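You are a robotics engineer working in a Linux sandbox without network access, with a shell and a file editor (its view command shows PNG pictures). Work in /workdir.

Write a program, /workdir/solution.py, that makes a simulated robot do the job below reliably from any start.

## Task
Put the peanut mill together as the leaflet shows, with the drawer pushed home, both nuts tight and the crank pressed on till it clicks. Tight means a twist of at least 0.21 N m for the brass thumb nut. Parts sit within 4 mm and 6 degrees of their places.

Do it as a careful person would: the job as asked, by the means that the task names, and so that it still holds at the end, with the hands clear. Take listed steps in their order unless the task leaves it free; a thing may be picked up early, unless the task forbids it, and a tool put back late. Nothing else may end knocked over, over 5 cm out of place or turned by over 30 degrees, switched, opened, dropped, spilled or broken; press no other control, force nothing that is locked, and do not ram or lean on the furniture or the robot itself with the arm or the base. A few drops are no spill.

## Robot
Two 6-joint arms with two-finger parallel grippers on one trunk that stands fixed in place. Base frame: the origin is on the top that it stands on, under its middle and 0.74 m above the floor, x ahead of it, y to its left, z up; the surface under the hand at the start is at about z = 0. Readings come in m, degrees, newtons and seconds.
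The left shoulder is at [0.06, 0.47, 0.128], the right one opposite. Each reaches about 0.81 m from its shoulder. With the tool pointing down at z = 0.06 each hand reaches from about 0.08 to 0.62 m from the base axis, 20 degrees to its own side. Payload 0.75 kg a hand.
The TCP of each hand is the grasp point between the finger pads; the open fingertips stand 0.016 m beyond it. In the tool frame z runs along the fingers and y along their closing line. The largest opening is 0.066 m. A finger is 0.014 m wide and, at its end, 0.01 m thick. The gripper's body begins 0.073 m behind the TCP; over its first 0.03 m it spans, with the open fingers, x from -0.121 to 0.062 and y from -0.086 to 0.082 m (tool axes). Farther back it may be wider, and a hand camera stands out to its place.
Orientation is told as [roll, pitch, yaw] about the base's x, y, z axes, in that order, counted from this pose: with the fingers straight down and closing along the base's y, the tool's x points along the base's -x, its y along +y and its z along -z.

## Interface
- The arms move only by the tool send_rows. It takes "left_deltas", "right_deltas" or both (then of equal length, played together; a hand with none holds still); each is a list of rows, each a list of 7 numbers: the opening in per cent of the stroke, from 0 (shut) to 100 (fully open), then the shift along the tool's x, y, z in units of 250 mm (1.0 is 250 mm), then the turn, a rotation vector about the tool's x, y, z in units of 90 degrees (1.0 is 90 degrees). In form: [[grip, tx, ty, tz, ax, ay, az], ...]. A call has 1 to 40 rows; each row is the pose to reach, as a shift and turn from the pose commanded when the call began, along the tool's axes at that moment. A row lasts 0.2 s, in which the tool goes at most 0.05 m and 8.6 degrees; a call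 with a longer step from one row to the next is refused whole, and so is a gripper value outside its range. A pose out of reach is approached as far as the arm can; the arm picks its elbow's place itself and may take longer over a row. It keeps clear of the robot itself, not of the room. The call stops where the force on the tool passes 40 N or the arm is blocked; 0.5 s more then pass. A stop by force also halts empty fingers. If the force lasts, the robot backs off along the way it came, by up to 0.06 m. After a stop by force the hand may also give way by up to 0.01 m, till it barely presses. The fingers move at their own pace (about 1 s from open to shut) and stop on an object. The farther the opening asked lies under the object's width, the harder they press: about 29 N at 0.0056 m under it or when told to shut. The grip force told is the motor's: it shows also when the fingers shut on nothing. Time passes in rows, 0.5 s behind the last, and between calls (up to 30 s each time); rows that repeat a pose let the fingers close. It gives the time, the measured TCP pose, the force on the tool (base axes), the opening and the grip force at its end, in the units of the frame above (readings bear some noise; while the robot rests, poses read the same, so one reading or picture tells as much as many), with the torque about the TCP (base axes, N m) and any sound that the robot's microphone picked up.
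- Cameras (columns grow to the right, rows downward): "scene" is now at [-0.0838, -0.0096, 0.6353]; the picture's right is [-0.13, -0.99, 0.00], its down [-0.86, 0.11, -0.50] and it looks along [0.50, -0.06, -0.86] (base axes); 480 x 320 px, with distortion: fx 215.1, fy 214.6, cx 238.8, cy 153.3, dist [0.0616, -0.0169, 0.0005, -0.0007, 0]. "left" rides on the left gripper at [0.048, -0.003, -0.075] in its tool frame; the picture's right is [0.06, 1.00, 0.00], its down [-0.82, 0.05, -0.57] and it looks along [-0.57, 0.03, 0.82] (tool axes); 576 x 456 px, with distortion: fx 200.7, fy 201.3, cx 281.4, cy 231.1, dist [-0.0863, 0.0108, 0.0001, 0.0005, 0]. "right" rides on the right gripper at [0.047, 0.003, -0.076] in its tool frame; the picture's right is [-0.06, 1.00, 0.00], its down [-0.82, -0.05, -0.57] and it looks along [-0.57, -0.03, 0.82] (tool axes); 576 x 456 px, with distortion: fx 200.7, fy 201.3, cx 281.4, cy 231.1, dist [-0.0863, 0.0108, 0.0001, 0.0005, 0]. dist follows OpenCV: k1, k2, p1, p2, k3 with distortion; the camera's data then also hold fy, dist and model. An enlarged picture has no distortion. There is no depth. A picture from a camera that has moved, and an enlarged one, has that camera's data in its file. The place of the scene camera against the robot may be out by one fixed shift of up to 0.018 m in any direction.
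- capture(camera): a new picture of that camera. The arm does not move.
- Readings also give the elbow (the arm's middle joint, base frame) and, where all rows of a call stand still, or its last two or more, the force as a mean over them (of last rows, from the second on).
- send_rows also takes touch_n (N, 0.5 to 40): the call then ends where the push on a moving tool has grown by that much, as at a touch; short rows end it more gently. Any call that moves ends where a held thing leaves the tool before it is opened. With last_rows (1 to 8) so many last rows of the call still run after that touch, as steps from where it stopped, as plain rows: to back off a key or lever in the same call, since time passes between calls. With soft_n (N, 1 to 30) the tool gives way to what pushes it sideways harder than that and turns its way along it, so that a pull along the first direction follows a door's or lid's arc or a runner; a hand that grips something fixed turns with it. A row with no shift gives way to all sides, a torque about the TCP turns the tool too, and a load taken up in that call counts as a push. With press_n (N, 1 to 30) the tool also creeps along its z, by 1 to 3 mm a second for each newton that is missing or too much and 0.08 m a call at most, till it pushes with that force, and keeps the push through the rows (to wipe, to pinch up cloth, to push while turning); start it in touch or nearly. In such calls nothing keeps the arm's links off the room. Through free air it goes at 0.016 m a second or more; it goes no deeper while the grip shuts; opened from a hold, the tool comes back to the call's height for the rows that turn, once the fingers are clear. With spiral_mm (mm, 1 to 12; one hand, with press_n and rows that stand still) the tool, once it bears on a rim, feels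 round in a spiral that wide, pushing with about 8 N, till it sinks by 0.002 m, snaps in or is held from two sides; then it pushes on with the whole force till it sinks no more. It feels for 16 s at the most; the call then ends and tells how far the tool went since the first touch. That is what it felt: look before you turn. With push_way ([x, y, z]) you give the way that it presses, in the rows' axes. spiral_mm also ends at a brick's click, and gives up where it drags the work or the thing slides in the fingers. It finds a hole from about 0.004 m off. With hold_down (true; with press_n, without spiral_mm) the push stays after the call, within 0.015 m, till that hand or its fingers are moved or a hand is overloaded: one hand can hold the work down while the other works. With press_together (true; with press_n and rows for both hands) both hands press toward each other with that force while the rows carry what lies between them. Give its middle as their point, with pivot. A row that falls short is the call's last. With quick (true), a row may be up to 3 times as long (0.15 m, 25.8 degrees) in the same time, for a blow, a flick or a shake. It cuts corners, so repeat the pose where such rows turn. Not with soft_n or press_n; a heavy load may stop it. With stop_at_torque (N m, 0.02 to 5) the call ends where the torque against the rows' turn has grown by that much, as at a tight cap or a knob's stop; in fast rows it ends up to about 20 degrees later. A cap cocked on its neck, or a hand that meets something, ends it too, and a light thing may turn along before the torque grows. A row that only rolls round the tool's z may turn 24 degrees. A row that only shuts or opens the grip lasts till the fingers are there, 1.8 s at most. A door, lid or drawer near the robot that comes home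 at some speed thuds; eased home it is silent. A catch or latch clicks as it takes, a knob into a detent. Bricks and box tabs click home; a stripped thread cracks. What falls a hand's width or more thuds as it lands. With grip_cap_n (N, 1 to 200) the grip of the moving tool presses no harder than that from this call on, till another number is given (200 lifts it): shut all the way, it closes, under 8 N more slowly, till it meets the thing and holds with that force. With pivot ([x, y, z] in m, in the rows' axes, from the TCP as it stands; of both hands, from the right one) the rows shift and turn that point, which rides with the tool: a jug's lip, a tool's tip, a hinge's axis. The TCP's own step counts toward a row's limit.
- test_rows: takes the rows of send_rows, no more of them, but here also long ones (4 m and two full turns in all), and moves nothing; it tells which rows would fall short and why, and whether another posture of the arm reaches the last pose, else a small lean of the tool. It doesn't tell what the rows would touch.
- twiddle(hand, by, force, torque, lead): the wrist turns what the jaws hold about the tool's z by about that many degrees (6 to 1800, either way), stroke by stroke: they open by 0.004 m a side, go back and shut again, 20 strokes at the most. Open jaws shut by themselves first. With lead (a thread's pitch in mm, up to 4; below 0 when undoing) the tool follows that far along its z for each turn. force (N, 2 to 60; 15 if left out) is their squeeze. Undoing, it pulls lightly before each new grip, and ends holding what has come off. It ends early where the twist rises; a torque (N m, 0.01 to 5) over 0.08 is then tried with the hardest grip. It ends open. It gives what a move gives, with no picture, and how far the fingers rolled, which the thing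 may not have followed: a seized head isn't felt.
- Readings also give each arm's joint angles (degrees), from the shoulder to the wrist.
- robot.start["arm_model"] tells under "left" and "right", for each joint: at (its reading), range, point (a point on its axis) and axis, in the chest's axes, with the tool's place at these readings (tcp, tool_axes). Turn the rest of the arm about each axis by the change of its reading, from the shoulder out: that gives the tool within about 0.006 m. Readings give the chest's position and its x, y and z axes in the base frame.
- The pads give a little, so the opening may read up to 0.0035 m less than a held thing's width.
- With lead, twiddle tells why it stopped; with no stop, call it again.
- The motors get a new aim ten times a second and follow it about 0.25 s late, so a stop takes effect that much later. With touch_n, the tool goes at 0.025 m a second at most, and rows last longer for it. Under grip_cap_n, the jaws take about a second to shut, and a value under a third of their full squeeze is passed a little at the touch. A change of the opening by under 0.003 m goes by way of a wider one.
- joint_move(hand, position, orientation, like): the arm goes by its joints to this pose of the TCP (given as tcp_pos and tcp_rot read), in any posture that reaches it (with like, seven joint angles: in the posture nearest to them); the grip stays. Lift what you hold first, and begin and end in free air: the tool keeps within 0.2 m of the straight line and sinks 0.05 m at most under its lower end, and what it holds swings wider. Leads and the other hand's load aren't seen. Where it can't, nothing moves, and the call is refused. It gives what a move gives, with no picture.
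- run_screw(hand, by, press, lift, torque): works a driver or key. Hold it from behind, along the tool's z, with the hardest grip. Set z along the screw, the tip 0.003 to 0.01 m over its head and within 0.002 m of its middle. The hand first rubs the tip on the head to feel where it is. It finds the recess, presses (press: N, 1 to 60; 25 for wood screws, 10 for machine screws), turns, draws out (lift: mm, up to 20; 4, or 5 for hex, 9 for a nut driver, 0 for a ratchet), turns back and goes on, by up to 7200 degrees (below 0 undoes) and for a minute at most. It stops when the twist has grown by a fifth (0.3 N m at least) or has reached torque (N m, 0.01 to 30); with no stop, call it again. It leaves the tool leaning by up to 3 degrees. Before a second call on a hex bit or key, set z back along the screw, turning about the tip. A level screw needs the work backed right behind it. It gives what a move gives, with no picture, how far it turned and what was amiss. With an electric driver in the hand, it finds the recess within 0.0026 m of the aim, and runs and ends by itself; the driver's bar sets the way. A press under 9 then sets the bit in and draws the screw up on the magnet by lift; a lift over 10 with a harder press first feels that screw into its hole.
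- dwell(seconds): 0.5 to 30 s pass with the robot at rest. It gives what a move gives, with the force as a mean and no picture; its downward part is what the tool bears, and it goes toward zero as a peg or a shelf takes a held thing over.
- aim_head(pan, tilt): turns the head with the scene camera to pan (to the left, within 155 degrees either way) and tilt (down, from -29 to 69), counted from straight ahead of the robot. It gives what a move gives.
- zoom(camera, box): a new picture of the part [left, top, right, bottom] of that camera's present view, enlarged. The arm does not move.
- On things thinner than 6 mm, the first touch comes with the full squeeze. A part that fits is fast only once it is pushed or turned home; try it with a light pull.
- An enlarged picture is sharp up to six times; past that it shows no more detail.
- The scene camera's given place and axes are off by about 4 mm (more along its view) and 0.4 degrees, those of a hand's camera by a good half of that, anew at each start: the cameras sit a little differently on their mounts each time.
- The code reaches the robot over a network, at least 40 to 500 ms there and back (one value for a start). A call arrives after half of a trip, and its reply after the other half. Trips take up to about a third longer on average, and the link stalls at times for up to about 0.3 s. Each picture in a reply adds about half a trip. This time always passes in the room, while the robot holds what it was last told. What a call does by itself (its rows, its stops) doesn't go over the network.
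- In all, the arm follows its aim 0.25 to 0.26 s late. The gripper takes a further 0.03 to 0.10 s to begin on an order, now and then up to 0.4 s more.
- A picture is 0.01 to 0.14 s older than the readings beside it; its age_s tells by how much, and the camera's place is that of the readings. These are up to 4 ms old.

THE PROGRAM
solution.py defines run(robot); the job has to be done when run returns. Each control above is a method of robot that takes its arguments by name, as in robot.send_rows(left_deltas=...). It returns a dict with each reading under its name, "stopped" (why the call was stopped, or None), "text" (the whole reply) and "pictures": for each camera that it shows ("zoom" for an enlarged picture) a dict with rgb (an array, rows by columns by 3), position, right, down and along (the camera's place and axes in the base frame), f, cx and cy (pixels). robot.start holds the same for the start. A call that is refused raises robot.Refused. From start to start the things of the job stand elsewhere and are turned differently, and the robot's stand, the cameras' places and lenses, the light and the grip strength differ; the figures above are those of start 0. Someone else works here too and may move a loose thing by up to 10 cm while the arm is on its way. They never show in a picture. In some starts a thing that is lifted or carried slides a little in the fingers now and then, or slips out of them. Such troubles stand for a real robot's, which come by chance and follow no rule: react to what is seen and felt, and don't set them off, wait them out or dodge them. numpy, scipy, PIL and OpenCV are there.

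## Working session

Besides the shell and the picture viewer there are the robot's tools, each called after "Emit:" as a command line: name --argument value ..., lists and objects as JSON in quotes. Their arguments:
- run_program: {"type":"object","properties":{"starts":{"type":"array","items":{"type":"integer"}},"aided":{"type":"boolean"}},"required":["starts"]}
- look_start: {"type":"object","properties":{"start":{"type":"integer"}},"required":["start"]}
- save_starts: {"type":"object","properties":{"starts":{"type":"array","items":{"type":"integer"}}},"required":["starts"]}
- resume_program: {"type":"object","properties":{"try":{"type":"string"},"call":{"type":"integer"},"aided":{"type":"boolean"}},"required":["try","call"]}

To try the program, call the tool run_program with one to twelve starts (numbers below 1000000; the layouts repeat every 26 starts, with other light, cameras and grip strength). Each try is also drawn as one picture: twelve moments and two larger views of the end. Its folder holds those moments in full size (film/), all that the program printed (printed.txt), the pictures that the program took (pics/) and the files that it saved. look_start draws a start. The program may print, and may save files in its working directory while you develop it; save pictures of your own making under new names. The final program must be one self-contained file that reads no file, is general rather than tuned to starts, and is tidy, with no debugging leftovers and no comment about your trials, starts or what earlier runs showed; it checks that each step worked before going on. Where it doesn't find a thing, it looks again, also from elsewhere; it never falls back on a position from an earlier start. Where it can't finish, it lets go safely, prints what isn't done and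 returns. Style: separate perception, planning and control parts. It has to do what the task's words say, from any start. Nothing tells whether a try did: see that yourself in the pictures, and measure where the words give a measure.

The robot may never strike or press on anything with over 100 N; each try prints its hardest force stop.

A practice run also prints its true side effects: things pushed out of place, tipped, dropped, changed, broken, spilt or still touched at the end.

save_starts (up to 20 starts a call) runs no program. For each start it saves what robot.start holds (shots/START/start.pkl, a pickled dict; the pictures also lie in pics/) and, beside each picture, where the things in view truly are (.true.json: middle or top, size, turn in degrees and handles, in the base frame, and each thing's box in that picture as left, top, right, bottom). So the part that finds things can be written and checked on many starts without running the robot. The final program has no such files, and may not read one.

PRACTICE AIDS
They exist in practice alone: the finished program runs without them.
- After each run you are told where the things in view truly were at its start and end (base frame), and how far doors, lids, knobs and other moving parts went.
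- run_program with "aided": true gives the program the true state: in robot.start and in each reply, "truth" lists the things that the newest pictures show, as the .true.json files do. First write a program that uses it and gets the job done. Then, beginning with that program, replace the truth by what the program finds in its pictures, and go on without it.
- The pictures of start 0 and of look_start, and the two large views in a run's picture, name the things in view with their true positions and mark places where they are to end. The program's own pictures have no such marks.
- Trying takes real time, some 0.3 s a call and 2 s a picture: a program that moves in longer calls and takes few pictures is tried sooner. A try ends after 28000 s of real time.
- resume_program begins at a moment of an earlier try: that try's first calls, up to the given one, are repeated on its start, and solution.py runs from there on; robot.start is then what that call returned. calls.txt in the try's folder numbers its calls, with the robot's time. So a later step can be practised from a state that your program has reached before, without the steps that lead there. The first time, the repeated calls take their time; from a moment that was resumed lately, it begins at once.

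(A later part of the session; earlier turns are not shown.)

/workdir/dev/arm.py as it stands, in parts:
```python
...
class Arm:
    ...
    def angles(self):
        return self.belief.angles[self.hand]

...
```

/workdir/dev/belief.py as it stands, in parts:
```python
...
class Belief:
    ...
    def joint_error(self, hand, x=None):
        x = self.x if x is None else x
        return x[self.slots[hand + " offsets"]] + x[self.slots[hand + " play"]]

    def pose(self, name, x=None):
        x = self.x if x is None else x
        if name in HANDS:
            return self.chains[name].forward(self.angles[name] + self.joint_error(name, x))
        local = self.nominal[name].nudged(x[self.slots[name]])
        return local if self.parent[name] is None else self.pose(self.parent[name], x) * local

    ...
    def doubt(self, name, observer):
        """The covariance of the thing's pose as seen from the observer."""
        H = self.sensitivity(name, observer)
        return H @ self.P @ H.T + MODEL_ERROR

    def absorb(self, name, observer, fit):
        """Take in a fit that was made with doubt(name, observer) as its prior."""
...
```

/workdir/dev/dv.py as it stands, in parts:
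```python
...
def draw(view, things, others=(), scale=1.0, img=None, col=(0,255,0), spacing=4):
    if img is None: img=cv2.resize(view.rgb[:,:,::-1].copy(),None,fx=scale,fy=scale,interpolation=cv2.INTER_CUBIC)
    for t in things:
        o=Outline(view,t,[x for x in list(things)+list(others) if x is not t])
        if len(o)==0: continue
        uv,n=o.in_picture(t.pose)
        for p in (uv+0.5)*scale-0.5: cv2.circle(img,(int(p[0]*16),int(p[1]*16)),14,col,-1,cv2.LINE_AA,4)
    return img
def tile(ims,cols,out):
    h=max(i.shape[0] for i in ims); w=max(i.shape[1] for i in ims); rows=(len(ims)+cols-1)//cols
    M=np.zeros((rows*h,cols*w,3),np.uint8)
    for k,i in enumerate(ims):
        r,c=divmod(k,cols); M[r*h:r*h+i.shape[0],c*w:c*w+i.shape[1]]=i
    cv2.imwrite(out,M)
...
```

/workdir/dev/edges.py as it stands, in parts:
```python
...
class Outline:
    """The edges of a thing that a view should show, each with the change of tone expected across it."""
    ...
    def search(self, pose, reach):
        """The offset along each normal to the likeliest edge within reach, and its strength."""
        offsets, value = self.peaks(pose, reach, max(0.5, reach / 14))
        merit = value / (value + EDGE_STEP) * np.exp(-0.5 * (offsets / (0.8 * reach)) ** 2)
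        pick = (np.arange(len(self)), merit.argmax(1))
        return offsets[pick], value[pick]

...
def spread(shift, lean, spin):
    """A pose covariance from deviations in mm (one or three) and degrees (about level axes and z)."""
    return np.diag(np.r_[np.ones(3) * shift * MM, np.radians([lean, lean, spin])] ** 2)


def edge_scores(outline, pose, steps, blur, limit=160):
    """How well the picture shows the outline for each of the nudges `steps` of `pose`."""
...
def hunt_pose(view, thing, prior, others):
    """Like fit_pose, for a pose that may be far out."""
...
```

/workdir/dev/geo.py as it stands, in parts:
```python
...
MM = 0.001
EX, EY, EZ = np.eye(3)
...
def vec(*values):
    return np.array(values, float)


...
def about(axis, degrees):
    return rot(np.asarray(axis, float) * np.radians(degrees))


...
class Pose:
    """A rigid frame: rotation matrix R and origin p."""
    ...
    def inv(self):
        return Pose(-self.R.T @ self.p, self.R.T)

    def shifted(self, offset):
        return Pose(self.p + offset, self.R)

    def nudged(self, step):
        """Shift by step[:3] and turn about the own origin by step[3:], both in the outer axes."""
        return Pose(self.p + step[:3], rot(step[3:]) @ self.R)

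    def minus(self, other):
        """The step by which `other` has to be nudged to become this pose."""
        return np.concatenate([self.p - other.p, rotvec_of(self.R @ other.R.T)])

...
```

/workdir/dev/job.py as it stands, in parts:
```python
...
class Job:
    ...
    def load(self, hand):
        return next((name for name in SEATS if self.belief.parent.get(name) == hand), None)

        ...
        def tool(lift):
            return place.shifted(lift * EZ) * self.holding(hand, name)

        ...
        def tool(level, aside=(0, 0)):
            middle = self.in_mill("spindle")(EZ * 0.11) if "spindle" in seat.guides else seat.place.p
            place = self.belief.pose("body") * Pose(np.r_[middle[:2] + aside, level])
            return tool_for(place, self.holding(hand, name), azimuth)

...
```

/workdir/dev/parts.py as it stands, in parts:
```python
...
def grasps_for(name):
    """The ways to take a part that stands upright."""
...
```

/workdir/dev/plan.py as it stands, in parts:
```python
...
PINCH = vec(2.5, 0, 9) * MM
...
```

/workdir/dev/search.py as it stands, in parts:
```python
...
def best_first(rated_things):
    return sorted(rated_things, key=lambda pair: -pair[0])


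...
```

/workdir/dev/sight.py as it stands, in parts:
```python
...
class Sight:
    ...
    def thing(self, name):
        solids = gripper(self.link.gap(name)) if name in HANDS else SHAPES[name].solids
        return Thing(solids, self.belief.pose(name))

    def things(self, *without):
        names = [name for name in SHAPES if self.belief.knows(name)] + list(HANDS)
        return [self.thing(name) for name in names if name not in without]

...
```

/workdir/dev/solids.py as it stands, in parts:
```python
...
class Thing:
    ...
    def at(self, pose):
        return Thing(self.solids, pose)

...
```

```bash
cd /workdir; grep -a '!!!' runs/037_start36/log.txt; ./lg 037_start36 100 175 210 | grep -av "body OK\|checkpoint" | head -90
```

```text
[136 420s] !!! trouble in stack : the hopper does not find its way
[171 528s] !!! trouble in stack : the hopper does not find its way
[100 308s] move r T 30.2 to [236 -273 57] err [0.2 0.2 -0.2] [0.1 0.1 -0.2] F [1 0 2] gap 28.2
[101 310s] grip r 0 gap 5.4 force 32.9
[102 312s] move r 30.0 to [235 -272 86] err [-0.8 -0.4 -1] [-0.2 -0.1 0.3] F [1 0 -4] gap 5.3 [71.9 -274.4 32.9] [-0.1 0 13.3]
[103 320s] move r 347.0 to [229 13 282] err [-0.5 1 -6.1] [-1.2 -0.1 0.3] F [-2 -8 -5] gap 5.3 [-0.5 -0.3 223] [-1.2 -0.4 0.3]
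[104 322s] move r 11.9 to [229 13 264] err [-1 0.9 -3.1] [0 0 -0.5] F [4 9 2] gap 5.3 [-0.8 0.5 208.9] [0 0 -0.5]
[105 322s] see right hopper OK 0.83/223 moved [-1.8 2 0.5] [0.3 -1.2 3.2] in mill [2.5 1.2 210.7] [0.6 1.4 2.7]
[106 322s] see scene hopper OK 0.83/312 moved [0.5 0.2 1.1] [0.1 0.3 0.1] in mill [2.5 1.5 211.5] [0.5 1.6 2.8]
[107 335s] move r 81.4 to [224 12 182] err [2.4 -1.5 0.6] [0.1 -0.1 -0.1] F [1 1 2] gap 5.3 [2.9 -0.7 130.6] [0.1 -0.1 -0.1]
[108 337s] move r 15.7 to [225 12 167] err [0.3 0.3 0.4] [0 0.1 -0.2] F [-1 0 1] gap 5.3 [0.2 0.3 115.4] [0 0.1 -0.2]
[109 337s] see right hopper OK 0.90/216 moved [-0.1 0 0] [0 0.1 0.1] in mill [-1 -0.5 115.7] [0 0.1 -0]
[110 337s] see scene hopper OK 0.92/286 moved [-0.1 -0.1 -0.8] [-0.1 0.1 0.2] in mill [-1.1 -0.6 115.1] [-0.1 0.2 0.2]
[111 344s] move r T 11.2 to [225 12 155] err [0.3 -0.4 -2.2] [-0.1 -0.1 -0.2] F [1 2 1] gap 5.3 [0.6 -0.3 101.8] [0 -0.1 -0.2]
[112 344s] see right hopper OK 0.88/215 moved [0 0 0] [0 0 0] in mill [0.3 -1.2 101.9] [-0.1 0 -0.2]
[113 344s] see scene hopper OK 0.89/282 moved [0 -0.1 -0.2] [0 0.1 0] in mill [0.3 -1.2 101.9] [-0.1 0 -0.1]
[114 350s] move r T 7.5 to [226 12 146] err [0.9 1.2 3.9] [0.4 -0.3 -0.2] F [0 2 7] gap 5.3 [0.9 1.8 98.7] [0.4 -0.1 -0.2]
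[115 350s] see right hopper OK 0.85/212 moved [0 0 0] [0 0 0] in mill [0.7 0.8 98.5] [0.3 -0.1 -0.2]
[116 350s] see scene hopper OK 0.89/279 moved [0 0 0] [0 0 0] in mill [0.7 0.9 98.6] [0.3 0 -0.1]
[117 360s] move r T 2.9 to [226 12 147] err [1.4 -0.2 3] [0.1 0.2 -0.3] F [-1 -5 -1] gap 5.3 [1.5 0.2 98.5] [0.1 0.2 -0.3]
[118 362s] move r T 4.3 to [226 12 146] err [1.1 1.1 3.8] [0.4 -0.2 -0.4] F [1 1 9] gap 5.3 [1.3 1.8 98.6] [0.4 -0.1 -0.5]
[119 362s] see right hopper OK 0.86/212 moved [0 0 -0] [0 0 0] in mill [1.1 1.1 98.6] [0.4 0.1 -0.4]
[120 362s] see scene hopper OK 0.90/279 moved [0 -0.1 -0.2] [0 0 0] in mill [1.1 1 98.4] [0.3 0.1 -0.4]
[121 372s] move r T 3.0 to [226 12 147] err [1.5 0.5 3] [0.4 -0.1 -0.5] F [0 -3 0] gap 5.3 [1.8 1.2 98.6] [0.4 0 -0.5]
[122 374s] move r T 4.2 to [226 12 146] err [0.8 1 3.4] [0.4 0 -0.1] F [1 -1 8] gap 5.3 [0.5 1.5 98.2] [0.4 0.1 -0.1]
[123 374s] see right hopper OK 0.71/213 moved [0 0 -0] [0 0 0] in mill [0.3 0.4 98.4] [0.4 0.3 -0.1]
[124 374s] see scene hopper OK 0.89/281 moved [0 0 -0.2] [0 0 0] in mill [0.3 0.4 98.3] [0.3 0.3 -0]
[125 385s] move r T 2.8 to [226 12 147] err [1.8 1.2 2.9] [0.5 0 -0.5] F [0 1 2] gap 5.3 [1.8 2.1 98.6] [0.5 0.1 -0.5]
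[126 387s] move r T 4.3 to [226 12 146] err [1.5 1 3.7] [0.4 -0.2 -0.4] F [0 -2 4] gap 5.3 [1.6 1.7 98.4] [0.4 -0.1 -0.4]
[127 387s] see right hopper OK 0.81/212 moved [0 0 -0] [0 0 0] in mill [1.5 0.7 98.3] [0.3 0.1 -0.4]
[128 387s] see scene hopper OK 0.88/280 moved [-0.1 -0.1 -0.3] [0 0 0] in mill [1.4 0.6 98.1] [0.3 0.1 -0.3]
[129 399s] move r T 3.1 to [226 12 146] err [1.1 -0.3 2.9] [0.2 0.2 -0.4] F [0 -3 -1] gap 5.3 [1.3 0.1 98.1] [0.1 0.3 -0.4]
[130 401s] move r T 3.7 to [226 12 146] err [1.3 0.8 3.3] [0.4 -0.1 -0.3] F [2 0 7] gap 5.3 [1.3 1.5 98.1] [0.4 0 -0.3]
[131 401s] see right hopper OK 0.56/213 0.89/214 moved [-1.1 0.2 -0.2] [0 1 0.6] in mill [0.2 0.5 98.1] [0.2 1.2 0.4]
[132 401s] see scene hopper OK 0.90/286 moved [0.2 -0.1 0] [0 -0.1 -0.1] in mill [0.4 0.5 98.2] [0.2 1.1 0.3]
[133 408s] move r T 3.9 to [226 12 146] err [1.2 1.6 4] [0.4 -0.1 -0] F [1 2 8] gap 5.3 [0.9 2.2 98.8] [0.4 0 -0.1]
[134 408s] see right hopper OK 0.88/213 moved [-0.1 0 -0.1] [0 0 0] in mill [0.6 1.1 98.4] [0.4 0.1 -0.1]
[135 408s] see scene hopper OK 0.89/280 moved [0 -0.1 -0.1] [0 0.1 0.1] in mill [0.6 1.1 98.3] [0.3 0.2 -0]
[136 420s] move r T 113.9 to [222 13 263] err [-1.8 0.2 -0.5] [-0.1 0.5 0.2] F [-2 -8 -6] gap 5.3 [-2.3 -0.5 211.4] [-0.2 0.4 0.2]
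[136 420s] !!! trouble in stack : the hopper does not find its way
[137 420s] truth {'name': 'mill hopper', 'centre': [0.235, 0.056, 0.237], 'yaw': -105.0, 'tilt': 1, 'foot_top_z': [0.209, 0.266]}
[137 420s] truth {'name': 'hopper cover', 'centre': [0.142, -0.193, 0.017], 'yaw': -92.0, 'tilt': 0, 'foot_top_z': [0.004, 0.03]}
[138 420s] see right hopper OK 0.89/222 moved [0 0 0] [0 0 -0] in mill [-2.5 -1.5 211.2] [-0.3 0.6 0.2]
[138 420s] --- survey ['hopper']
[140 420s] see scene cover FAIL 0.00/0 moved [0 0 0] [0 0 -0] in mill [-33.6 -266.5 6.3] [0.1 1.9 15.5]
[140 420s] see scene cover OK 0.98/221 moved [0 0 0.1] [0 0 0] in mill [-33.6 -266.5 6.4] [0.1 1.9 15.5]
[140 420s] see scene crank FAIL 0.00/0 moved [0 0 0] [0 0 -0] in mill [-109.7 -337.5 9] [0 1.9 12.9]
[140 420s] see scene crank OK 0.90/177 moved [0 0 0.1] [0 0 -0] in mill [-109.7 -337.4 9.1] [0 1.9 12.9]
[140 420s] see scene near nut OK 0.86/54 moved [0 0 -0] [0 0 -0] in mill [-258.5 195.4 12] [0.1 1.9 15.5]
[140 420s] see scene far nut OK 0.85/52 moved [0 0 -0] [0 0 -0] in mill [-240 134.2 11.6] [0.1 1.9 15.5]
[141 427s] move r 18.8 to [222 13 281] err [-0.4 1.4 0] [-0.2 0 0.2] F [-1 -3 -2] gap 5.3 [-0.3 1.1 229.9] [-0.2 0 0.2]
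[142 428s] move r 18.1 to [222 13 263] err [-1.7 -0.1 -1.1] [0.2 0 0.4] F [3 9 2] gap 5.3 [-2 -0.3 211.2] [0.2 0.1 0.4]
[143 428s] see right hopper OK 0.91/222 moved [0 0 0] [0 0 0] in mill [1.2 -1.6 212.1] [0.3 1.4 0.3]
[144 428s] see scene hopper OK 0.90/281 moved [0.3 -0.1 0.9] [0.1 0 -0.1] in mill [1.1 -1.4 212.8] [0.3 1.4 0.3]
[145 438s] move r 82.6 to [222 13 181] err [1.5 -1.2 2.8] [0.1 0.2 -0.4] F [2 0 2] gap 5.3 [2 -0.8 132.7] [0 0.3 -0.4]
[146 441s] move r 17.8 to [223 13 166] err [-0.2 0.3 -2.5] [0.1 0 -0] F [2 2 1] gap 5.3 [-0.5 0.3 112.6] [0.1 0 -0]
[147 441s] see right hopper OK 0.87/216 moved [0 0 0] [0 0 0] in mill [-1 -0.7 112.2] [0 0.2 -0]
[148 441s] see scene hopper OK 0.89/283 moved [0 0.1 -0] [0 0 0] in mill [-1 -0.7 112.2] [0 0.2 -0]
[149 447s] move r T 8.2 to [224 13 155] err [-0.5 2.3 8.1] [0.9 -0.3 0.1] F [-1 1 11] gap 5.4 [-0.6 2.9 112.8] [1 -0.1 0]
[150 447s] see right hopper OK 0.67/216 0.86/215 moved [-0.5 -0.6 -0.6] [-0.7 0.5 0.1] in mill [-1 1.1 112] [0.1 0.4 0.2]
[151 447s] see scene hopper OK 0.90/283 moved [0.2 0 -0] [0 -0.1 -0.1] in mill [-0.8 1.2 112] [0 0.3 0.1]
[152 459s] move r T 3.2 to [223 13 160] err [-0.7 0.3 3.6] [0.6 -0.4 -0.2] F [-2 -5 2] gap 5.4 [-0.3 0.7 113.1] [0.6 -0.2 -0.2]
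[153 461s] move r T 8.6 to [224 13 155] err [-0.6 1.7 7.9] [0.7 -0.2 0.1] F [-1 -1 10] gap 6.0 [-0.6 2.2 112.5] [0.8 0 0]
[154 461s] see right hopper OK 0.64/216 0.87/217 moved [-0.3 -0.5 -0.4] [-0.6 0.1 0.3] in mill [-1 0.6 111.5] [0 0.1 0.4]
[155 461s] see scene hopper OK 0.91/282 moved [0.2 0.1 0.4] [0 -0.1 -0.1] in mill [-0.9 0.7 111.9] [0 0 0.2]
[156 473s] move r T 3.1 to [223 13 160] err [-0.6 0.8 4.1] [0.5 -0.4 -0.3] F [-1 0 3] gap 5.9 [-0.1 1.1 113.4] [0.6 -0.3 -0.3]
[157 475s] move r T 9.0 to [224 13 155] err [-0.7 1.7 8] [0.7 -0.3 0.1] F [0 0 9] gap 6.0 [-0.7 2.2 112.7] [0.8 -0.1 0]
[158 475s] see right hopper OK 0.63/217 0.88/217 moved [0 -0.7 -0.5] [-0.8 0 0] in mill [-0.7 0.5 111.8] [0 -0.1 0.1]
[159 475s] see scene hopper OK 0.90/278 moved [0.2 0 0] [0 -0.1 -0.1] in mill [-0.5 0.6 111.8] [0 -0.2 -0]
[160 488s] move r T 3.2 to [224 13 160] err [-0.5 0.5 4.3] [0.6 -0.3 -0.2] F [-1 -4 2] gap 5.8 [-0.1 1 113.6] [0.6 -0.2 -0.2]
[161 490s] move r T 9.1 to [224 13 155] err [0 2.3 7.7] [0.8 -0.3 -0.1] F [-2 1 10] gap 6.2 [-0.1 3 112.4] [0.9 -0.1 -0.1]
[162 490s] see right hopper OK 0.63/217 0.87/214 moved [0.2 -0.9 -0.4] [-0.9 -0.1 0] in mill [-0.3 1.2 111.3] [-0.1 -0.2 0]
[163 490s] see scene hopper OK 0.88/279 moved [0.2 0.1 0.4] [0 -0.1 -0.1] in mill [-0.2 1.4 111.6] [0 -0.4 -0.1]
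[164 504s] move r T 3.4 to [223 13 160] err [-0.8 0.4 4.9] [0.6 -0.5 0.2] F [-1 -4 1] gap 5.6 [-0.5 0.8 114.1] [0.7 -0.3 0.1]
[165 506s] move r T 9.6 to [224 12 155] err [-0.6 3 7.6] [1.1 -0.5 0.2] F [0 2 10] gap 6.2 [-0.9 3.8 112.5] [1.1 -0.2 0.1]
[166 506s] see right hopper OK 0.43/215 0.84/215 moved [0.4 -1.3 -0.5] [-1.3 -0.3 -0.1] in mill [-0.5 1.7 111.8] [0 -0.6 0.1]
[167 506s] see scene hopper OK 0.89/277 moved [0.2 -0.1 -0.2] [0 -0.1 -0.1] in mill [-0.4 1.7 111.6] [0 -0.7 0]
[168 514s] move r T 7.8 to [224 13 155] err [0.4 2.5 8] [1.1 -0.3 -0.1] F [0 3 6] gap 6.3 [0.2 3.6 112.8] [1.1 0 -0.1]
[169 514s] see right hopper OK 0.58/216 0.84/216 moved [0 -0.6 -0.3] [-0.6 0.1 -0.1] in mill [-0.1 2.8 112.9] [0.5 0.1 -0.2]
[170 514s] see scene hopper OK 0.52/253 0.89/260 moved [0.6 -1.2 -1.8] [-0.7 -0.3 -0.1] in mill [0.8 1.7 111.1] [-0.1 -0.4 -0.2]
[171 528s] move r T 100.9 to [218 14 264] err [-1.7 -0.5 -3.3] [-0.4 0.2 0] F [-2 -7 -5] gap 5.8 [-1.8 -1.4 208.4] [-0.5 0.1 0]
[171 528s] !!! trouble in stack : the hopper does not find its way
[172 528s] truth {'name': 'mill hopper', 'centre': [0.233, 0.058, 0.239], 'yaw': -105.0, 'tilt': 5, 'foot_top_z': [0.203, 0.276]}
[172 528s] truth {'name': 'hopper cover', 'centre': [0.142, -0.193, 0.017], 'yaw': -92.0, 'tilt': 0, 'foot_top_z': [0.004, 0.03]}
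[173 528s] see right hopper OK 0.44/228 0.85/223 moved [0.6 4.6 5.3] [4.8 -1.2 0.1] in mill [-2.4 2.5 213.8] [4.4 0.4 -0]
[173 528s] --- survey ['hopper']
[175 528s] see scene cover FAIL 0.00/0 moved [0 0 0] [0 0 -0] in mill [-34 -266.5 6.8] [0.1 2.8 15.6]
[175 528s] see scene cover OK 0.97/220 moved [0 0 0] [0 0 -0] in mill [-34 -266.5 6.8] [0.1 2.8 15.6]
[175 528s] see scene crank FAIL 0.00/0 moved [0 0 0] [0 0 -0] in mill [-110 -337.4 10.7] [0.1 2.8 12.9]
[175 528s] see scene crank OK 0.89/179 moved [0 0 0.1] [0 0 0] in mill [-110.1 -337.4 10.8] [0.1 2.8 12.9]
[175 528s] see scene near nut OK 0.86/54 moved [0 0 -0] [0 0 -0] in mill [-258.8 195.1 15.3] [0.1 2.8 15.6]
[175 528s] see scene far nut OK 0.87/52 moved [0 0 -0] [0 0 0] in mill [-240.3 134 14.7] [0.1 2.8 15.6]
```

```bash
cd /workdir; ./lg 037_start36 0 200 150 | grep -a "body" | grep -a "see" | awk '{print}' | head -80; cat runs/037_start36/printed.txt | head -20; ls runs/037_start36 | head -30
```

```text
[2 0s] see scene body OK 0.89/936 moved [0.1 0.2 9.3] [-0.3 -0.3 0]
[7 40s] see left body OK 0.86/979 moved [-5.8 2.3 -0.9] [0.5 0.3 -0.3]
[18 68s] see left body OK 0.82/81 moved [0 -0.4 0.5] [-0.1 0 -0]
[19 68s] see scene body OK 0.89/598 moved [0 -0.1 0.1] [0 0 -0]
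[21 78s] see left body OK 0.75/91 moved [0 0 0] [0 0 -0]
[22 78s] see scene body OK 0.84/705 moved [0 0 -0] [0 0 0]
[26 88s] see left body OK 0.79/108 moved [0.1 -0.1 -0.1] [0 0 -0]
[27 88s] see scene body OK 0.79/611 moved [0 0 -0] [0 0 0]
[32 105s] see left body OK 0.82/146 moved [-0.3 0.1 -0.1] [-0.1 0 0]
[33 105s] see scene body OK 0.69/540 moved [0 0 -0] [0 0 0]
[48 147s] see left body OK 0.91/688 moved [0.3 -0.1 -0.3] [0.1 -0.3 -0.1]
[53 167s] see right body OK 0.82/955 moved [-8.7 4.6 -0.1] [0.9 1.2 -2.3]
[64 205s] see right body OK 0.77/375 moved [0.4 -0.8 0] [0 0 -0.1]
[66 212s] see right body OK 0.81/389 moved [0 -0.4 0] [0 0 -0]
[68 216s] see right body OK 0.87/301 moved [0.1 0.1 0] [0 0 -0]
[71 221s] see right body OK 0.89/430 moved [0 -0.2 0.4] [0 0 -0]
[82 257s] see right body OK 0.83/290 moved [-0.7 -0.1 -0.3] [0 0.1 0]
[84 262s] see right body OK 0.85/293 moved [0 -0.3 -0.1] [0 0 -0]
[86 267s] see right body OK 0.83/295 moved [0 0 0.1] [0 0 -0]
[91 279s] see right body OK 0.86/285 moved [0.1 -0.4 -0.1] [0 0 -0]
[94 286s] see right body OK 0.87/359 moved [-0.1 0 0.3] [0 0 0]
[105 322s] see right body OK 0.64/443 0.84/437 moved [2.9 -1.5 -1.7] [-0.7 -2.3 -0.1]
[106 322s] see scene body OK 0.78/1035 moved [-0.7 0 0.3] [0.1 0.1 0.1]
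[109 337s] see right body OK 0.77/269 moved [0.4 -0.5 -0.7] [-0.1 0.2 -0.1]
[110 337s] see scene body OK 0.83/781 moved [-0.1 0.1 0.1] [0.1 0 0]
[112 344s] see right body OK 0.76/246 moved [-0.1 -0.4 -0.4] [0 0.1 -0]
[113 344s] see scene body OK 0.82/795 moved [0 0.1 0.1] [0 0 0]
[115 350s] see right body OK 0.80/244 moved [0 0 -0.2] [0 0.1 0]
[116 350s] see scene body OK 0.83/779 moved [0 0 0] [0 0 0]
[119 362s] see right body OK 0.78/244 moved [0 -0.1 -0.1] [0 0 -0]
[120 362s] see scene body OK 0.81/786 moved [0 0 0] [0 0 0]
[123 374s] see right body OK 0.78/247 moved [0.1 -0.2 -0.1] [0 0 0]
[124 374s] see scene body OK 0.83/783 moved [0 0 0] [0 0 0]
[127 387s] see right body OK 0.79/245 moved [0 0 -0.1] [0 0 0]
[128 387s] see scene body OK 0.82/790 moved [0 0 0] [0 0 -0]
[131 401s] see right body OK 0.77/245 moved [-0.1 -0.1 -0.2] [0 0 0]
[132 401s] see scene body OK 0.83/785 moved [0 0 0] [0 0 -0]
[134 408s] see right body OK 0.77/241 moved [-0.1 -0.1 -0.2] [0 0 -0]
[135 408s] see scene body OK 0.82/756 moved [0 0 0] [0 0 0]
[140 420s] see scene body OK 0.90/745 moved [0 0 0] [0 0 -0]
[143 428s] see right body OK 0.60/353 0.85/441 moved [1.2 -0.8 -1.1] [-0.5 -1.1 -0]
[144 428s] see scene body OK 0.75/1012 moved [-0.6 -0.2 0.1] [0.1 0.1 0]
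[147 441s] see right body OK 0.79/258 moved [0.5 -0.5 -0.1] [0 0 -0]
[148 441s] see scene body OK 0.81/744 moved [-0.2 0.1 0.2] [0.1 0.1 0]
[150 447s] see right body OK 0.79/252 moved [0.1 0.2 0.1] [0 0 -0]
[151 447s] see scene body OK 0.81/746 moved [-0.1 0 0.1] [0 0 0]
[154 461s] see right body OK 0.81/250 moved [0.1 0.1 0.1] [0 0 0]
[155 461s] see scene body OK 0.81/738 moved [-0.1 0 0.1] [0 0 0]
[158 475s] see right body OK 0.81/249 moved [0.1 0.1 0.1] [0 0 -0]
[159 475s] see scene body OK 0.81/742 moved [-0.1 0 0.1] [0 0 0]
[162 490s] see right body OK 0.79/248 moved [0.3 0.1 0.2] [0 0 -0]
[163 490s] see scene body OK 0.81/747 moved [-0.1 0 0.1] [0 0 0]
[166 506s] see right body OK 0.80/283 moved [0 -0.4 -0.2] [0 0 -0]
[167 506s] see scene body OK 0.80/755 moved [-0.1 0 0.1] [0 0 0]
[169 514s] see right body OK 0.69/283 moved [0 -0.9 -0.5] [-0.1 0 -0]
[170 514s] see scene body OK 0.79/786 moved [0 0 0.1] [0 0 0]
[175 528s] see scene body OK 0.83/740 moved [0 0 0] [0 0 -0]
[178 538s] see right body OK 0.78/435 moved [-0.7 -0.3 -1.3] [-0.1 0.1 0]
[179 538s] see scene body OK 0.77/1011 moved [0 0 0] [0 0 0]
[182 548s] see right body OK 0.78/258 moved [0.3 -0.4 -0] [0 0 -0]
[183 548s] see scene body OK 0.79/775 moved [0 0 0] [0 0 0]
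[185 554s] see right body OK 0.69/253 moved [0.3 0 0.2] [0 0 -0]
[186 554s] see scene body OK 0.78/796 moved [0 0 0] [0 0 0]
[188 560s] see right body OK 0.66/242 0.86/249 moved [-3.4 0.2 0.5] [0.5 2.9 0]
[189 560s] see scene body OK 0.89/748 moved [1.1 0.2 0.3] [0 -0.1 -0]
[192 571s] see right body OK 0.93/322 moved [-0.7 0.4 0.2] [0.1 0 0.1]
The mill is put together.
calls.txt
ck136.bin
ck140.bin
ck171.bin
ck175.bin
ck192.bin
ck2.bin
ck209.bin
ck230.bin
ck263.bin
ck286.bin
ck317.bin
ck343.bin
ck36.bin
ck4.bin
ck48.bin
ck50.bin
ck71.bin
ck94.bin
film
film.png
log.txt
pics
printed.txt
solution.py
v001.jpg
v002.jpg
v007.jpg
v010.jpg
v012.jpg
```

```bash
cd /workdir; for r in runs/029_* runs/037_*; do n=$(basename $r); ./lg $n 0 9999 200 | grep -a "see \(left\|right\) " | grep -aE "OK [0-9.]+/[0-9]+ [0-9.]+/[0-9]+ moved" | python3 -c "
import sys,re
for l in sys.stdin:
    m=re.search(r'see (\w+) (.*) OK ([\d.]+)/(\d+) ([\d.]+)/(\d+) moved (\[.*?\] \[.*?\])',l)
    if float(m[5])>float(m[3])+0.08 and m[2]=='body': print('$n',l.split()[0],m[1],m[2],m[3],m[4],m[5],m[6],m[7])
"; done
```

```text
029_start26 [119 right body 0.57 143 0.66 126 [0 0.4 1.1] [0.4 -0.1 0.2]
029_start27 [18 left body 0.50 92 0.70 71 [-0.8 0.7 -0.2] [0 0 1]
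037_start28 [18 left body 0.58 81 0.83 76 [-0.8 0.9 -0.5] [0.1 0 -0]
037_start29 [18 left body 0.62 89 0.96 66 [0.1 0.4 0.4] [-0.1 -0.1 -0.1]
037_start29 [21 left body 0.67 97 0.91 81 [-0.1 0 -0.1] [0 0 -1.1]
037_start31 [22 left body 0.41 30 0.93 32 [0.1 1.2 -0.1] [0 -0.1 -0.2]
037_start36 [105 right body 0.64 443 0.84 437 [2.9 -1.5 -1.7] [-0.7 -2.3 -0.1]
037_start36 [143 right body 0.60 353 0.85 441 [1.2 -0.8 -1.1] [-0.5 -1.1 -0]
037_start36 [188 right body 0.66 242 0.86 249 [-3.4 0.2 0.5] [0.5 2.9 0]
037_start37 [19 left body 0.66 39 0.93 38 [-3.3 -1.2 -0.4] [0.1 -0.1 -0.4]
```

```bash
cd /workdir; cat > /tmp/a1.py <<'E'
import sys; sys.path.insert(0,"/workdir/dev"); from off import *
ims=[]
for call in (94,105,109,143,178,188):
    job,view=load('037_start36',call); b=job.belief
    th=job.sight.thing('body'); others=job.sight.things('body')
    f0=hunt_pose(view,th,b.doubt('body',view.camera),others)
    P=b.P.copy(); s=b.slots['right offsets']; b.P[s,s]+=np.diag(np.radians([.3,.3,.3,2,2,2])**2)
    f1=hunt_pose(view,th,b.doubt('body',view.camera),others)
    e0=np.degrees(b.joint_error('right')); b.absorb('body',view.camera,f1); e1=np.degrees(b.joint_error('right'))
    print(call,'%.2f/%d %.2f/%d'%(f0.support,f0.count,f1.support,f1.count),s6(f1.pose.minus(th.pose)),'dq',(e1-e0).round(2),'q',np.degrees(b.angles['right']).round(), 'body',p6(b.pose('body')))
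    if call in (105,188):
        ims.append(draw(view,[th.at(f0.pose)],others,1.2)); ims.append(draw(view,[th.at(f1.pose)],others,1.2))
tile(ims,2)
E
OMP_NUM_THREADS=1 python3 /tmp/a1.py
```

```text
94 0.87/359 0.88/359 [-0.1 -0.   0.3] [-0.  0.  0.] dq [ 0.01  0.01  0.05 -0.04 -0.07  0.07] q [71. 13. 84.  2. 51.  2.] body [243.6  54.1   0. ] [ -0.   -0.1 -15.6]
105 0.64/443 0.79/436 [ 0.5 -1.  -0.8] [-0.2 -0.3  0. ] dq [-0.22 -0.04 -0.04  0.35 -0.04 -0.11] q [ 70.  21.  56.   2.  86. -91.] body [243.7  53.6   0. ] [ -0.   -0.1 -15.6]
109 0.77/269 0.79/271 [ 0.2 -0.4 -0.5] [ 0.   0.5 -0.1] dq [ 0.29 -0.05  0.01 -0.4  -0.04  0.2 ] q [ 72.  20.  76.  -0.  68. -87.] body [245.1  52.8  -0. ] [ -0.2  -2.1 -15.6]
143 0.60/353 0.59/405 [ 0.5 -0.5 -0.7] [-0.2 -0.2  0.1] dq [-0.14 -0.06 -0.03  0.24 -0.01  0.01] q [ 73.  20.  57.  -1.  86. -86.] body [245.   53.1  -0.2] [ -0.1  -1.9 -15.5]
178 0.78/435 0.77/436 [-0.2 -0.6 -1.7] [-0.2 -0.1  0.2] dq [-0.06 -0.13 -0.07  0.05  0.01  0.2 ] q [ 73.  20.  57.  -1.  85. -86.] body [245.6  52.9   0.1] [ -0.1  -2.8 -15.6]
188 0.66/242 0.74/246 [-0.8 -0.4 -1. ] [ 0.1  0.8 -0. ] dq [ 0.46 -0.05 -0.03 -0.92 -0.03  0.6 ] q [ 72.  20.  80.  -1.  63. -86.] body [245.6  52.9   0.1] [ -0.1  -2.7 -15.6]
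```

View /tmp/m.png

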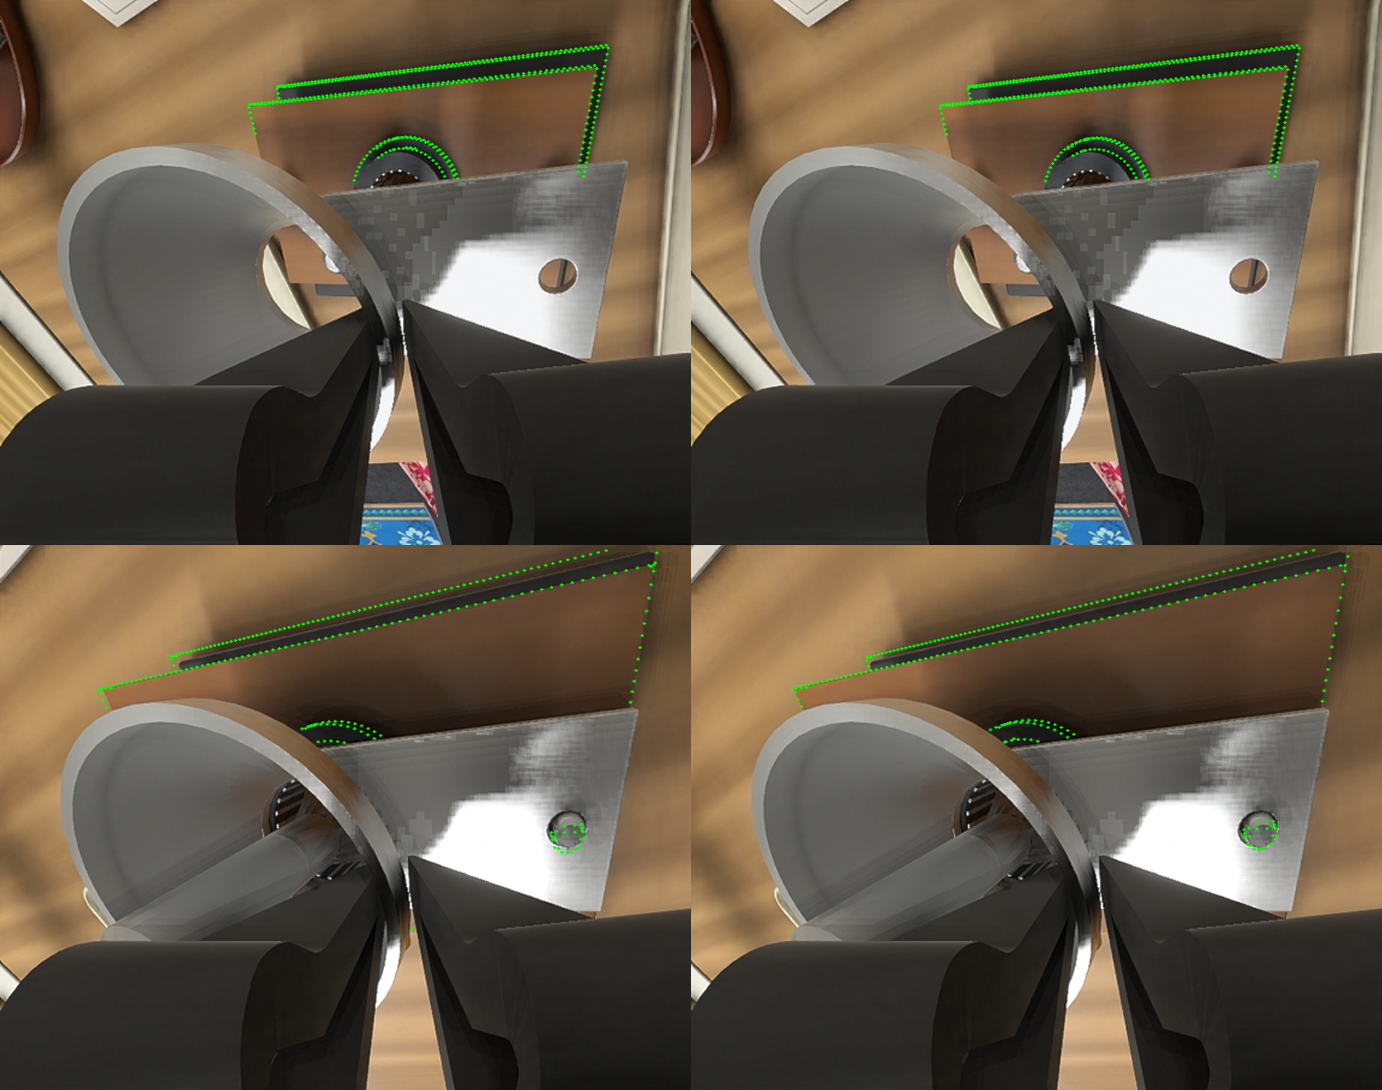

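```bash
cd /workdir; for r in runs/029_* runs/037_*; do n=$(basename $r); ./lg $n 0 9999 200 | grep -a "see " | grep -aE "OK [0-9.]+/[0-9]+ [0-9.]+/[0-9]+ moved" | python3 -c "
import sys,re
for l in sys.stdin:
    m=re.search(r'see (\w+) (.*) OK ([\d.]+)/(\d+) ([\d.]+)/(\d+) moved (\[.*?\] \[.*?\])',l)
    v=[float(x) for x in re.findall(r'-?[\d.]+',m[7])]
    if float(m[5])>float(m[3])+0.08 and m[2]!='body' and (max(map(abs,v[:3]))>3 or max(map(abs,v[3:5]))>3): print('$n',l.split()[0],m[1],m[2],m[3],m[4],m[5],m[6],m[7])
"; done; cat > /tmp/a2.py <<'E'
import sys; sys.path.insert(0,"/workdir/dev"); from off import *
ims=[]
for run,call in (('037_start31',84),('037_start31',90),('037_start31',108),('037_start36',82)):
    job,view=load(run,call); b=job.belief
    ims.append(draw(view,[job.sight.thing('spindle')],job.sight.things('spindle'),1.2))
tile(ims,2)
E
OMP_NUM_THREADS=1 python3 /tmp/a2.py
```

```text
029_start11 [18 left drawer 0.41 297 0.74 298 [-2.9 0.5 -6] [0.4 1.6 -0.1]
029_start11 [81 right spindle 0.68 101 0.89 103 [0.6 1.2 -4.4] [0.8 -0.2 -0]
029_start2 [124 left near nut 0.51 84 0.61 83 [3.8 0.3 -1.4] [0.1 0 0]
029_start9 [274 right crank 0.45 89 0.78 88 [2.3 -0.3 -0.4] [3.3 -0.3 -3.1]
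037_start27 [74 right ring 0.29 147 0.63 152 [-1.2 -3.3 2.6] [0.3 0.7 0]
037_start30 [85 right spindle 0.59 97 0.89 97 [-0.2 0 -3.8] [0 0.1 -0]
037_start31 [103 right spindle 0.38 96 0.51 88 [-1.3 -2.1 3.9] [2.2 0.7 0]
037_start31 [108 right spindle 0.44 89 0.54 92 [-1.1 -5 -0.7] [-3.6 0.4 -0]
037_start31 [130 right spindle 0.42 91 0.54 86 [0 -0.5 -2.7] [2.7 3.2 0.1]
037_start31 [137 right spindle 0.39 117 0.52 37 [-3.1 -5.1 -5] [21 -9.1 0.1]
037_start31 [140 scene spindle 0.32 110 0.58 44 [-4.1 2.3 -2.8] [-8.1 -13.2 -3.1]
037_start32 [305 right crank 0.54 169 0.65 167 [-0.7 -0.6 3.2] [0.3 1.7 -0.1]
037_start34 [241 right cover 0.40 160 0.84 155 [-0.3 -1.1 0.1] [-3.3 1 0]
037_start36 [173 right hopper 0.44 228 0.85 223 [0.6 4.6 5.3] [4.8 -1.2 0.1]
```

View /tmp/m.png

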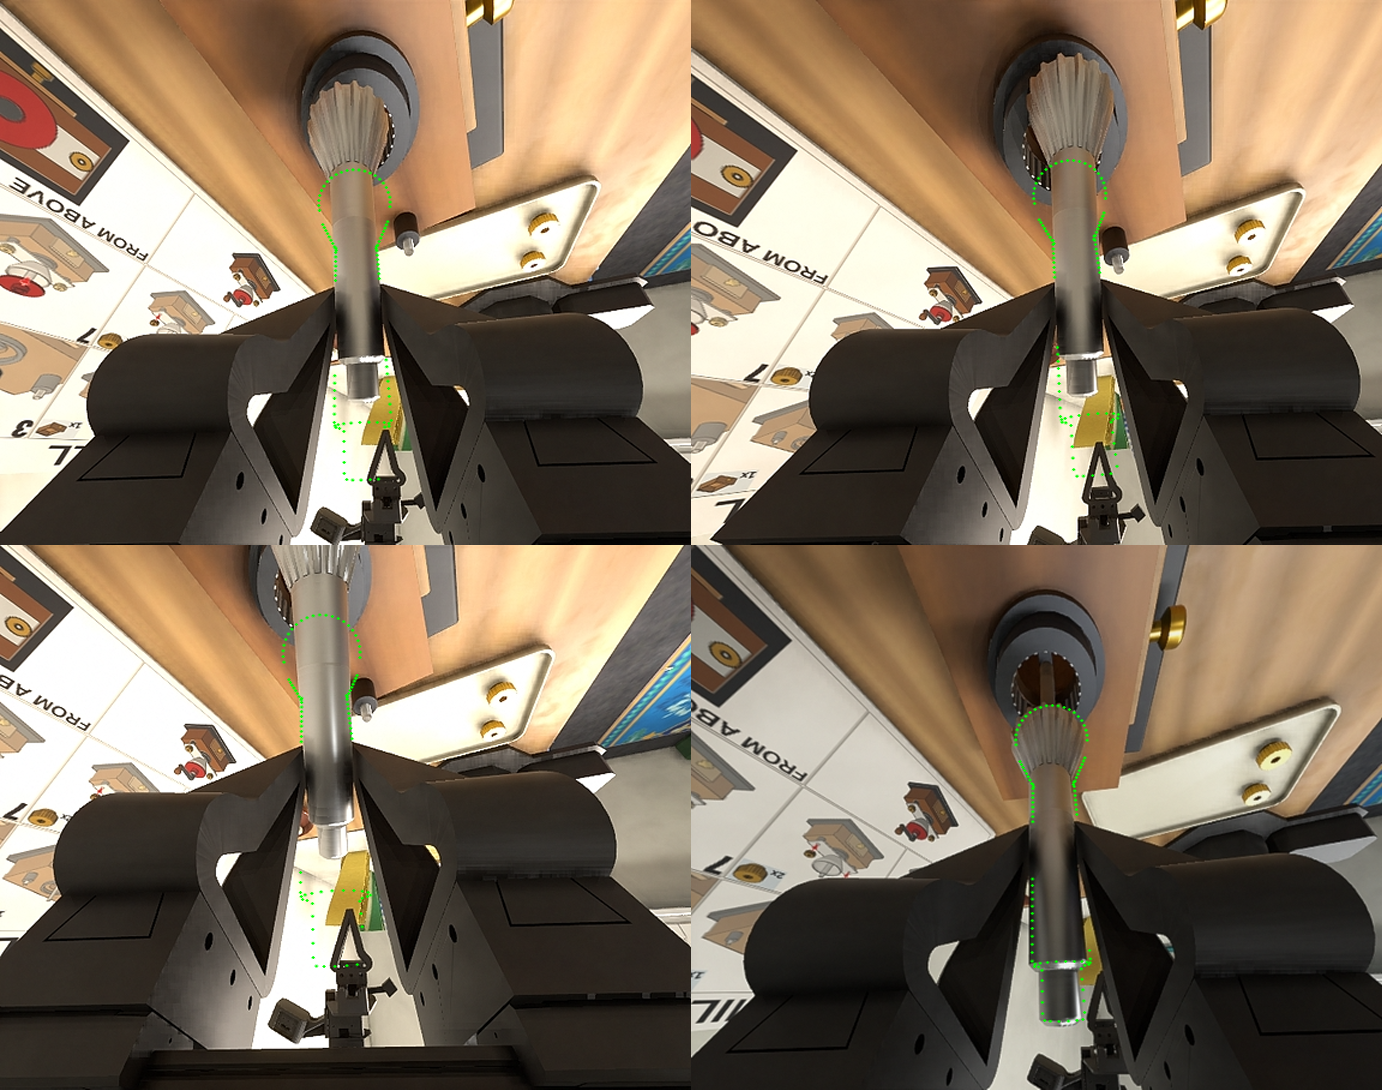

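```bash
cd /workdir; cp -r dev dev_bak6; cat > /tmp/a3.py <<'E'
import sys; sys.path.insert(0,"/workdir/dev"); from off import *
def slipped_candidates(view, thing, tool, others):
    ticks = np.arange(-3, 4) * 2 * MM
    steps = np.pad([a * tool.R[:, 0] + b * tool.R[:, 2] for a in ticks for b in ticks], ((0, 0), (0, 3)))
    pinch, rough = tool * Pose(PINCH), []
    for swing in range(-42, 43, 7):
        for drop in vec(-10, 0, 10, 20, 30) * MM:
            pose = pinch * Pose(R=about(EY, swing)) * pinch.inv() * thing.pose.shifted(-drop * thing.pose.R[:, 2])
            outline = Outline(view, thing.at(pose), others)
            if len(outline) >= 20:
                scores = edge_scores(outline, pose, steps, 2.0)
                rough.append((scores.max(), thing.at(pose.nudged(steps[scores.argmax()])),swing,drop))
    return best_first(rough)[:6]
ims=[]
for run,call in (('037_start31',84),('037_start31',86),('037_start31',90),('037_start31',103),('037_start31',108),('037_start36',82)):
    job,view=load(run,call); b=job.belief; t=time.time()
    th=job.sight.thing('spindle'); others=job.sight.things('spindle')
    g=grasps_for('spindle')[0]; th=th.at(b.pose('right')*g.tool.inv())
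    c=slipped_candidates(view,th,b.pose('right'),others); t1=time.time()-t
    fits=[hunt_pose(view,x[1],spread(3,3,3),others) for x in c]
    print(call,'%.1fs %.1fs'%(t1,time.time()-t))
    for x,f in zip(c,fits): print('   %.2f'%x[0],x[2],x[3],'%.2f/%d'%(f.support,f.count),'pinch in part',(f.pose.inv()(b.pose('right')(PINCH))*1000).round(1),'lean %.1f'%f.pose.lean)
    best=max(fits,key=lambda f:f.support)
    ims.append(draw(view,[th.at(best.pose)],others,.9))
tile(ims,3)
E
OMP_NUM_THREADS=1 python3 /tmp/a3.py
```

```text
84 2.1s 8.7s
   0.60 21 0.02 0.83/114 pinch in part [-3.5  0.4 80. ] lean 19.7
   0.57 35 0.02 0.75/115 pinch in part [-7.6  0.7 77.4] lean 34.4
   0.57 42 0.01 0.64/115 pinch in part [-8.6 -0.2 71.4] lean 43.0
   0.57 42 0.02 0.64/120 pinch in part [-9.9  1.2 72.7] lean 42.2
   0.57 14 0.03 0.88/110 pinch in part [ 1.7  0.1 81.2] lean 14.5
   0.57 28 0.02 0.80/111 pinch in part [-3.6  0.6 82.5] lean 27.4
86 2.2s 8.6s
   0.65 21 0.02 0.91/112 pinch in part [-0.8  0.1 81.6] lean 20.8
   0.64 21 0.03 0.92/112 pinch in part [-0.4  0.1 81.5] lean 20.5
   0.61 28 0.02 0.83/116 pinch in part [-8.3  0.9 78.6] lean 29.3
   0.59 14 0.02 0.85/109 pinch in part [ 4.4  0.1 81.3] lean 16.6
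   0.58 42 0.02 0.58/115 pinch in part [-6.3  0.4 75.1] lean 42.7
   0.58 35 0.02 0.81/116 pinch in part [-7.4  0.7 75.4] lean 36.5
90 2.2s 7.9s
   0.66 21 0.02 0.92/112 pinch in part [ 1.7 -0.  81.3] lean 20.4
   0.65 21 0.03 0.92/113 pinch in part [ 1.6 -0.1 81.3] lean 20.5
   0.65 28 0.02 0.85/115 pinch in part [-6.9  0.9 81. ] lean 27.9
   0.62 28 0.03 0.86/112 pinch in part [-1.  -0.  80.1] lean 26.7
   0.62 35 0.02 0.75/114 pinch in part [-5.2 -0.2 78.3] lean 33.9
   0.60 35 0.01 0.84/115 pinch in part [-7.   0.8 76.2] lean 35.6
103 2.0s 8.2s
   0.66 35 0.03 0.91/102 pinch in part [ 3.3 -0.  81.3] lean 34.0
   0.65 42 0.02 0.86/107 pinch in part [-2.6  0.5 80.1] lean 40.5
   0.63 42 0.03 0.84/102 pinch in part [-1.5  0.4 80.6] lean 41.9
   0.61 35 0.02 0.92/102 pinch in part [ 3.3 -0.  81.3] lean 34.1
   0.59 14 0.03 0.61/107 pinch in part [13.4 -0.9 87.7] lean 10.8
   0.58 28 0.03 0.77/109 pinch in part [ 5.3  0.1 82.7] lean 27.2
108 2.0s 7.7s
   0.61 42 0.03 0.89/80 pinch in part [ 3.6 -0.1 80.9] lean 45.5
   0.60 35 0.03 0.90/83 pinch in part [ 5.2  0.  81.9] lean 37.9
   0.59 42 0.02 0.95/81 pinch in part [ 3.1 -0.1 81. ] lean 44.1
   0.59 35 0.02 0.93/84 pinch in part [ 4.7  0.1 82.1] lean 37.3
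   0.57 28 0.02 0.82/83 pinch in part [ 8.1 -0.3 84.3] lean 30.4
   0.57 28 0.03 0.80/83 pinch in part [ 8.3 -0.3 84.7] lean 30.3
82 2.1s 8.8s
   0.61 7 0.0 0.79/109 pinch in part [-3.6  0.6 56.9] lean 6.6
   0.61 0 -0.01 0.92/103 pinch in part [ 0.6  0.1 57.7] lean 1.0
   0.59 0 0.0 0.90/103 pinch in part [ 0.6  0.  57.9] lean 0.8
   0.59 7 -0.01 0.77/108 pinch in part [-3.9  0.7 56.3] lean 7.5
   0.59 21 0.0 0.63/105 pinch in part [ 9.6 -0.4 59.6] lean 21.2
   0.58 14 0.0 0.62/104 pinch in part [ 6.2  0.1 58.3] lean 13.7
```

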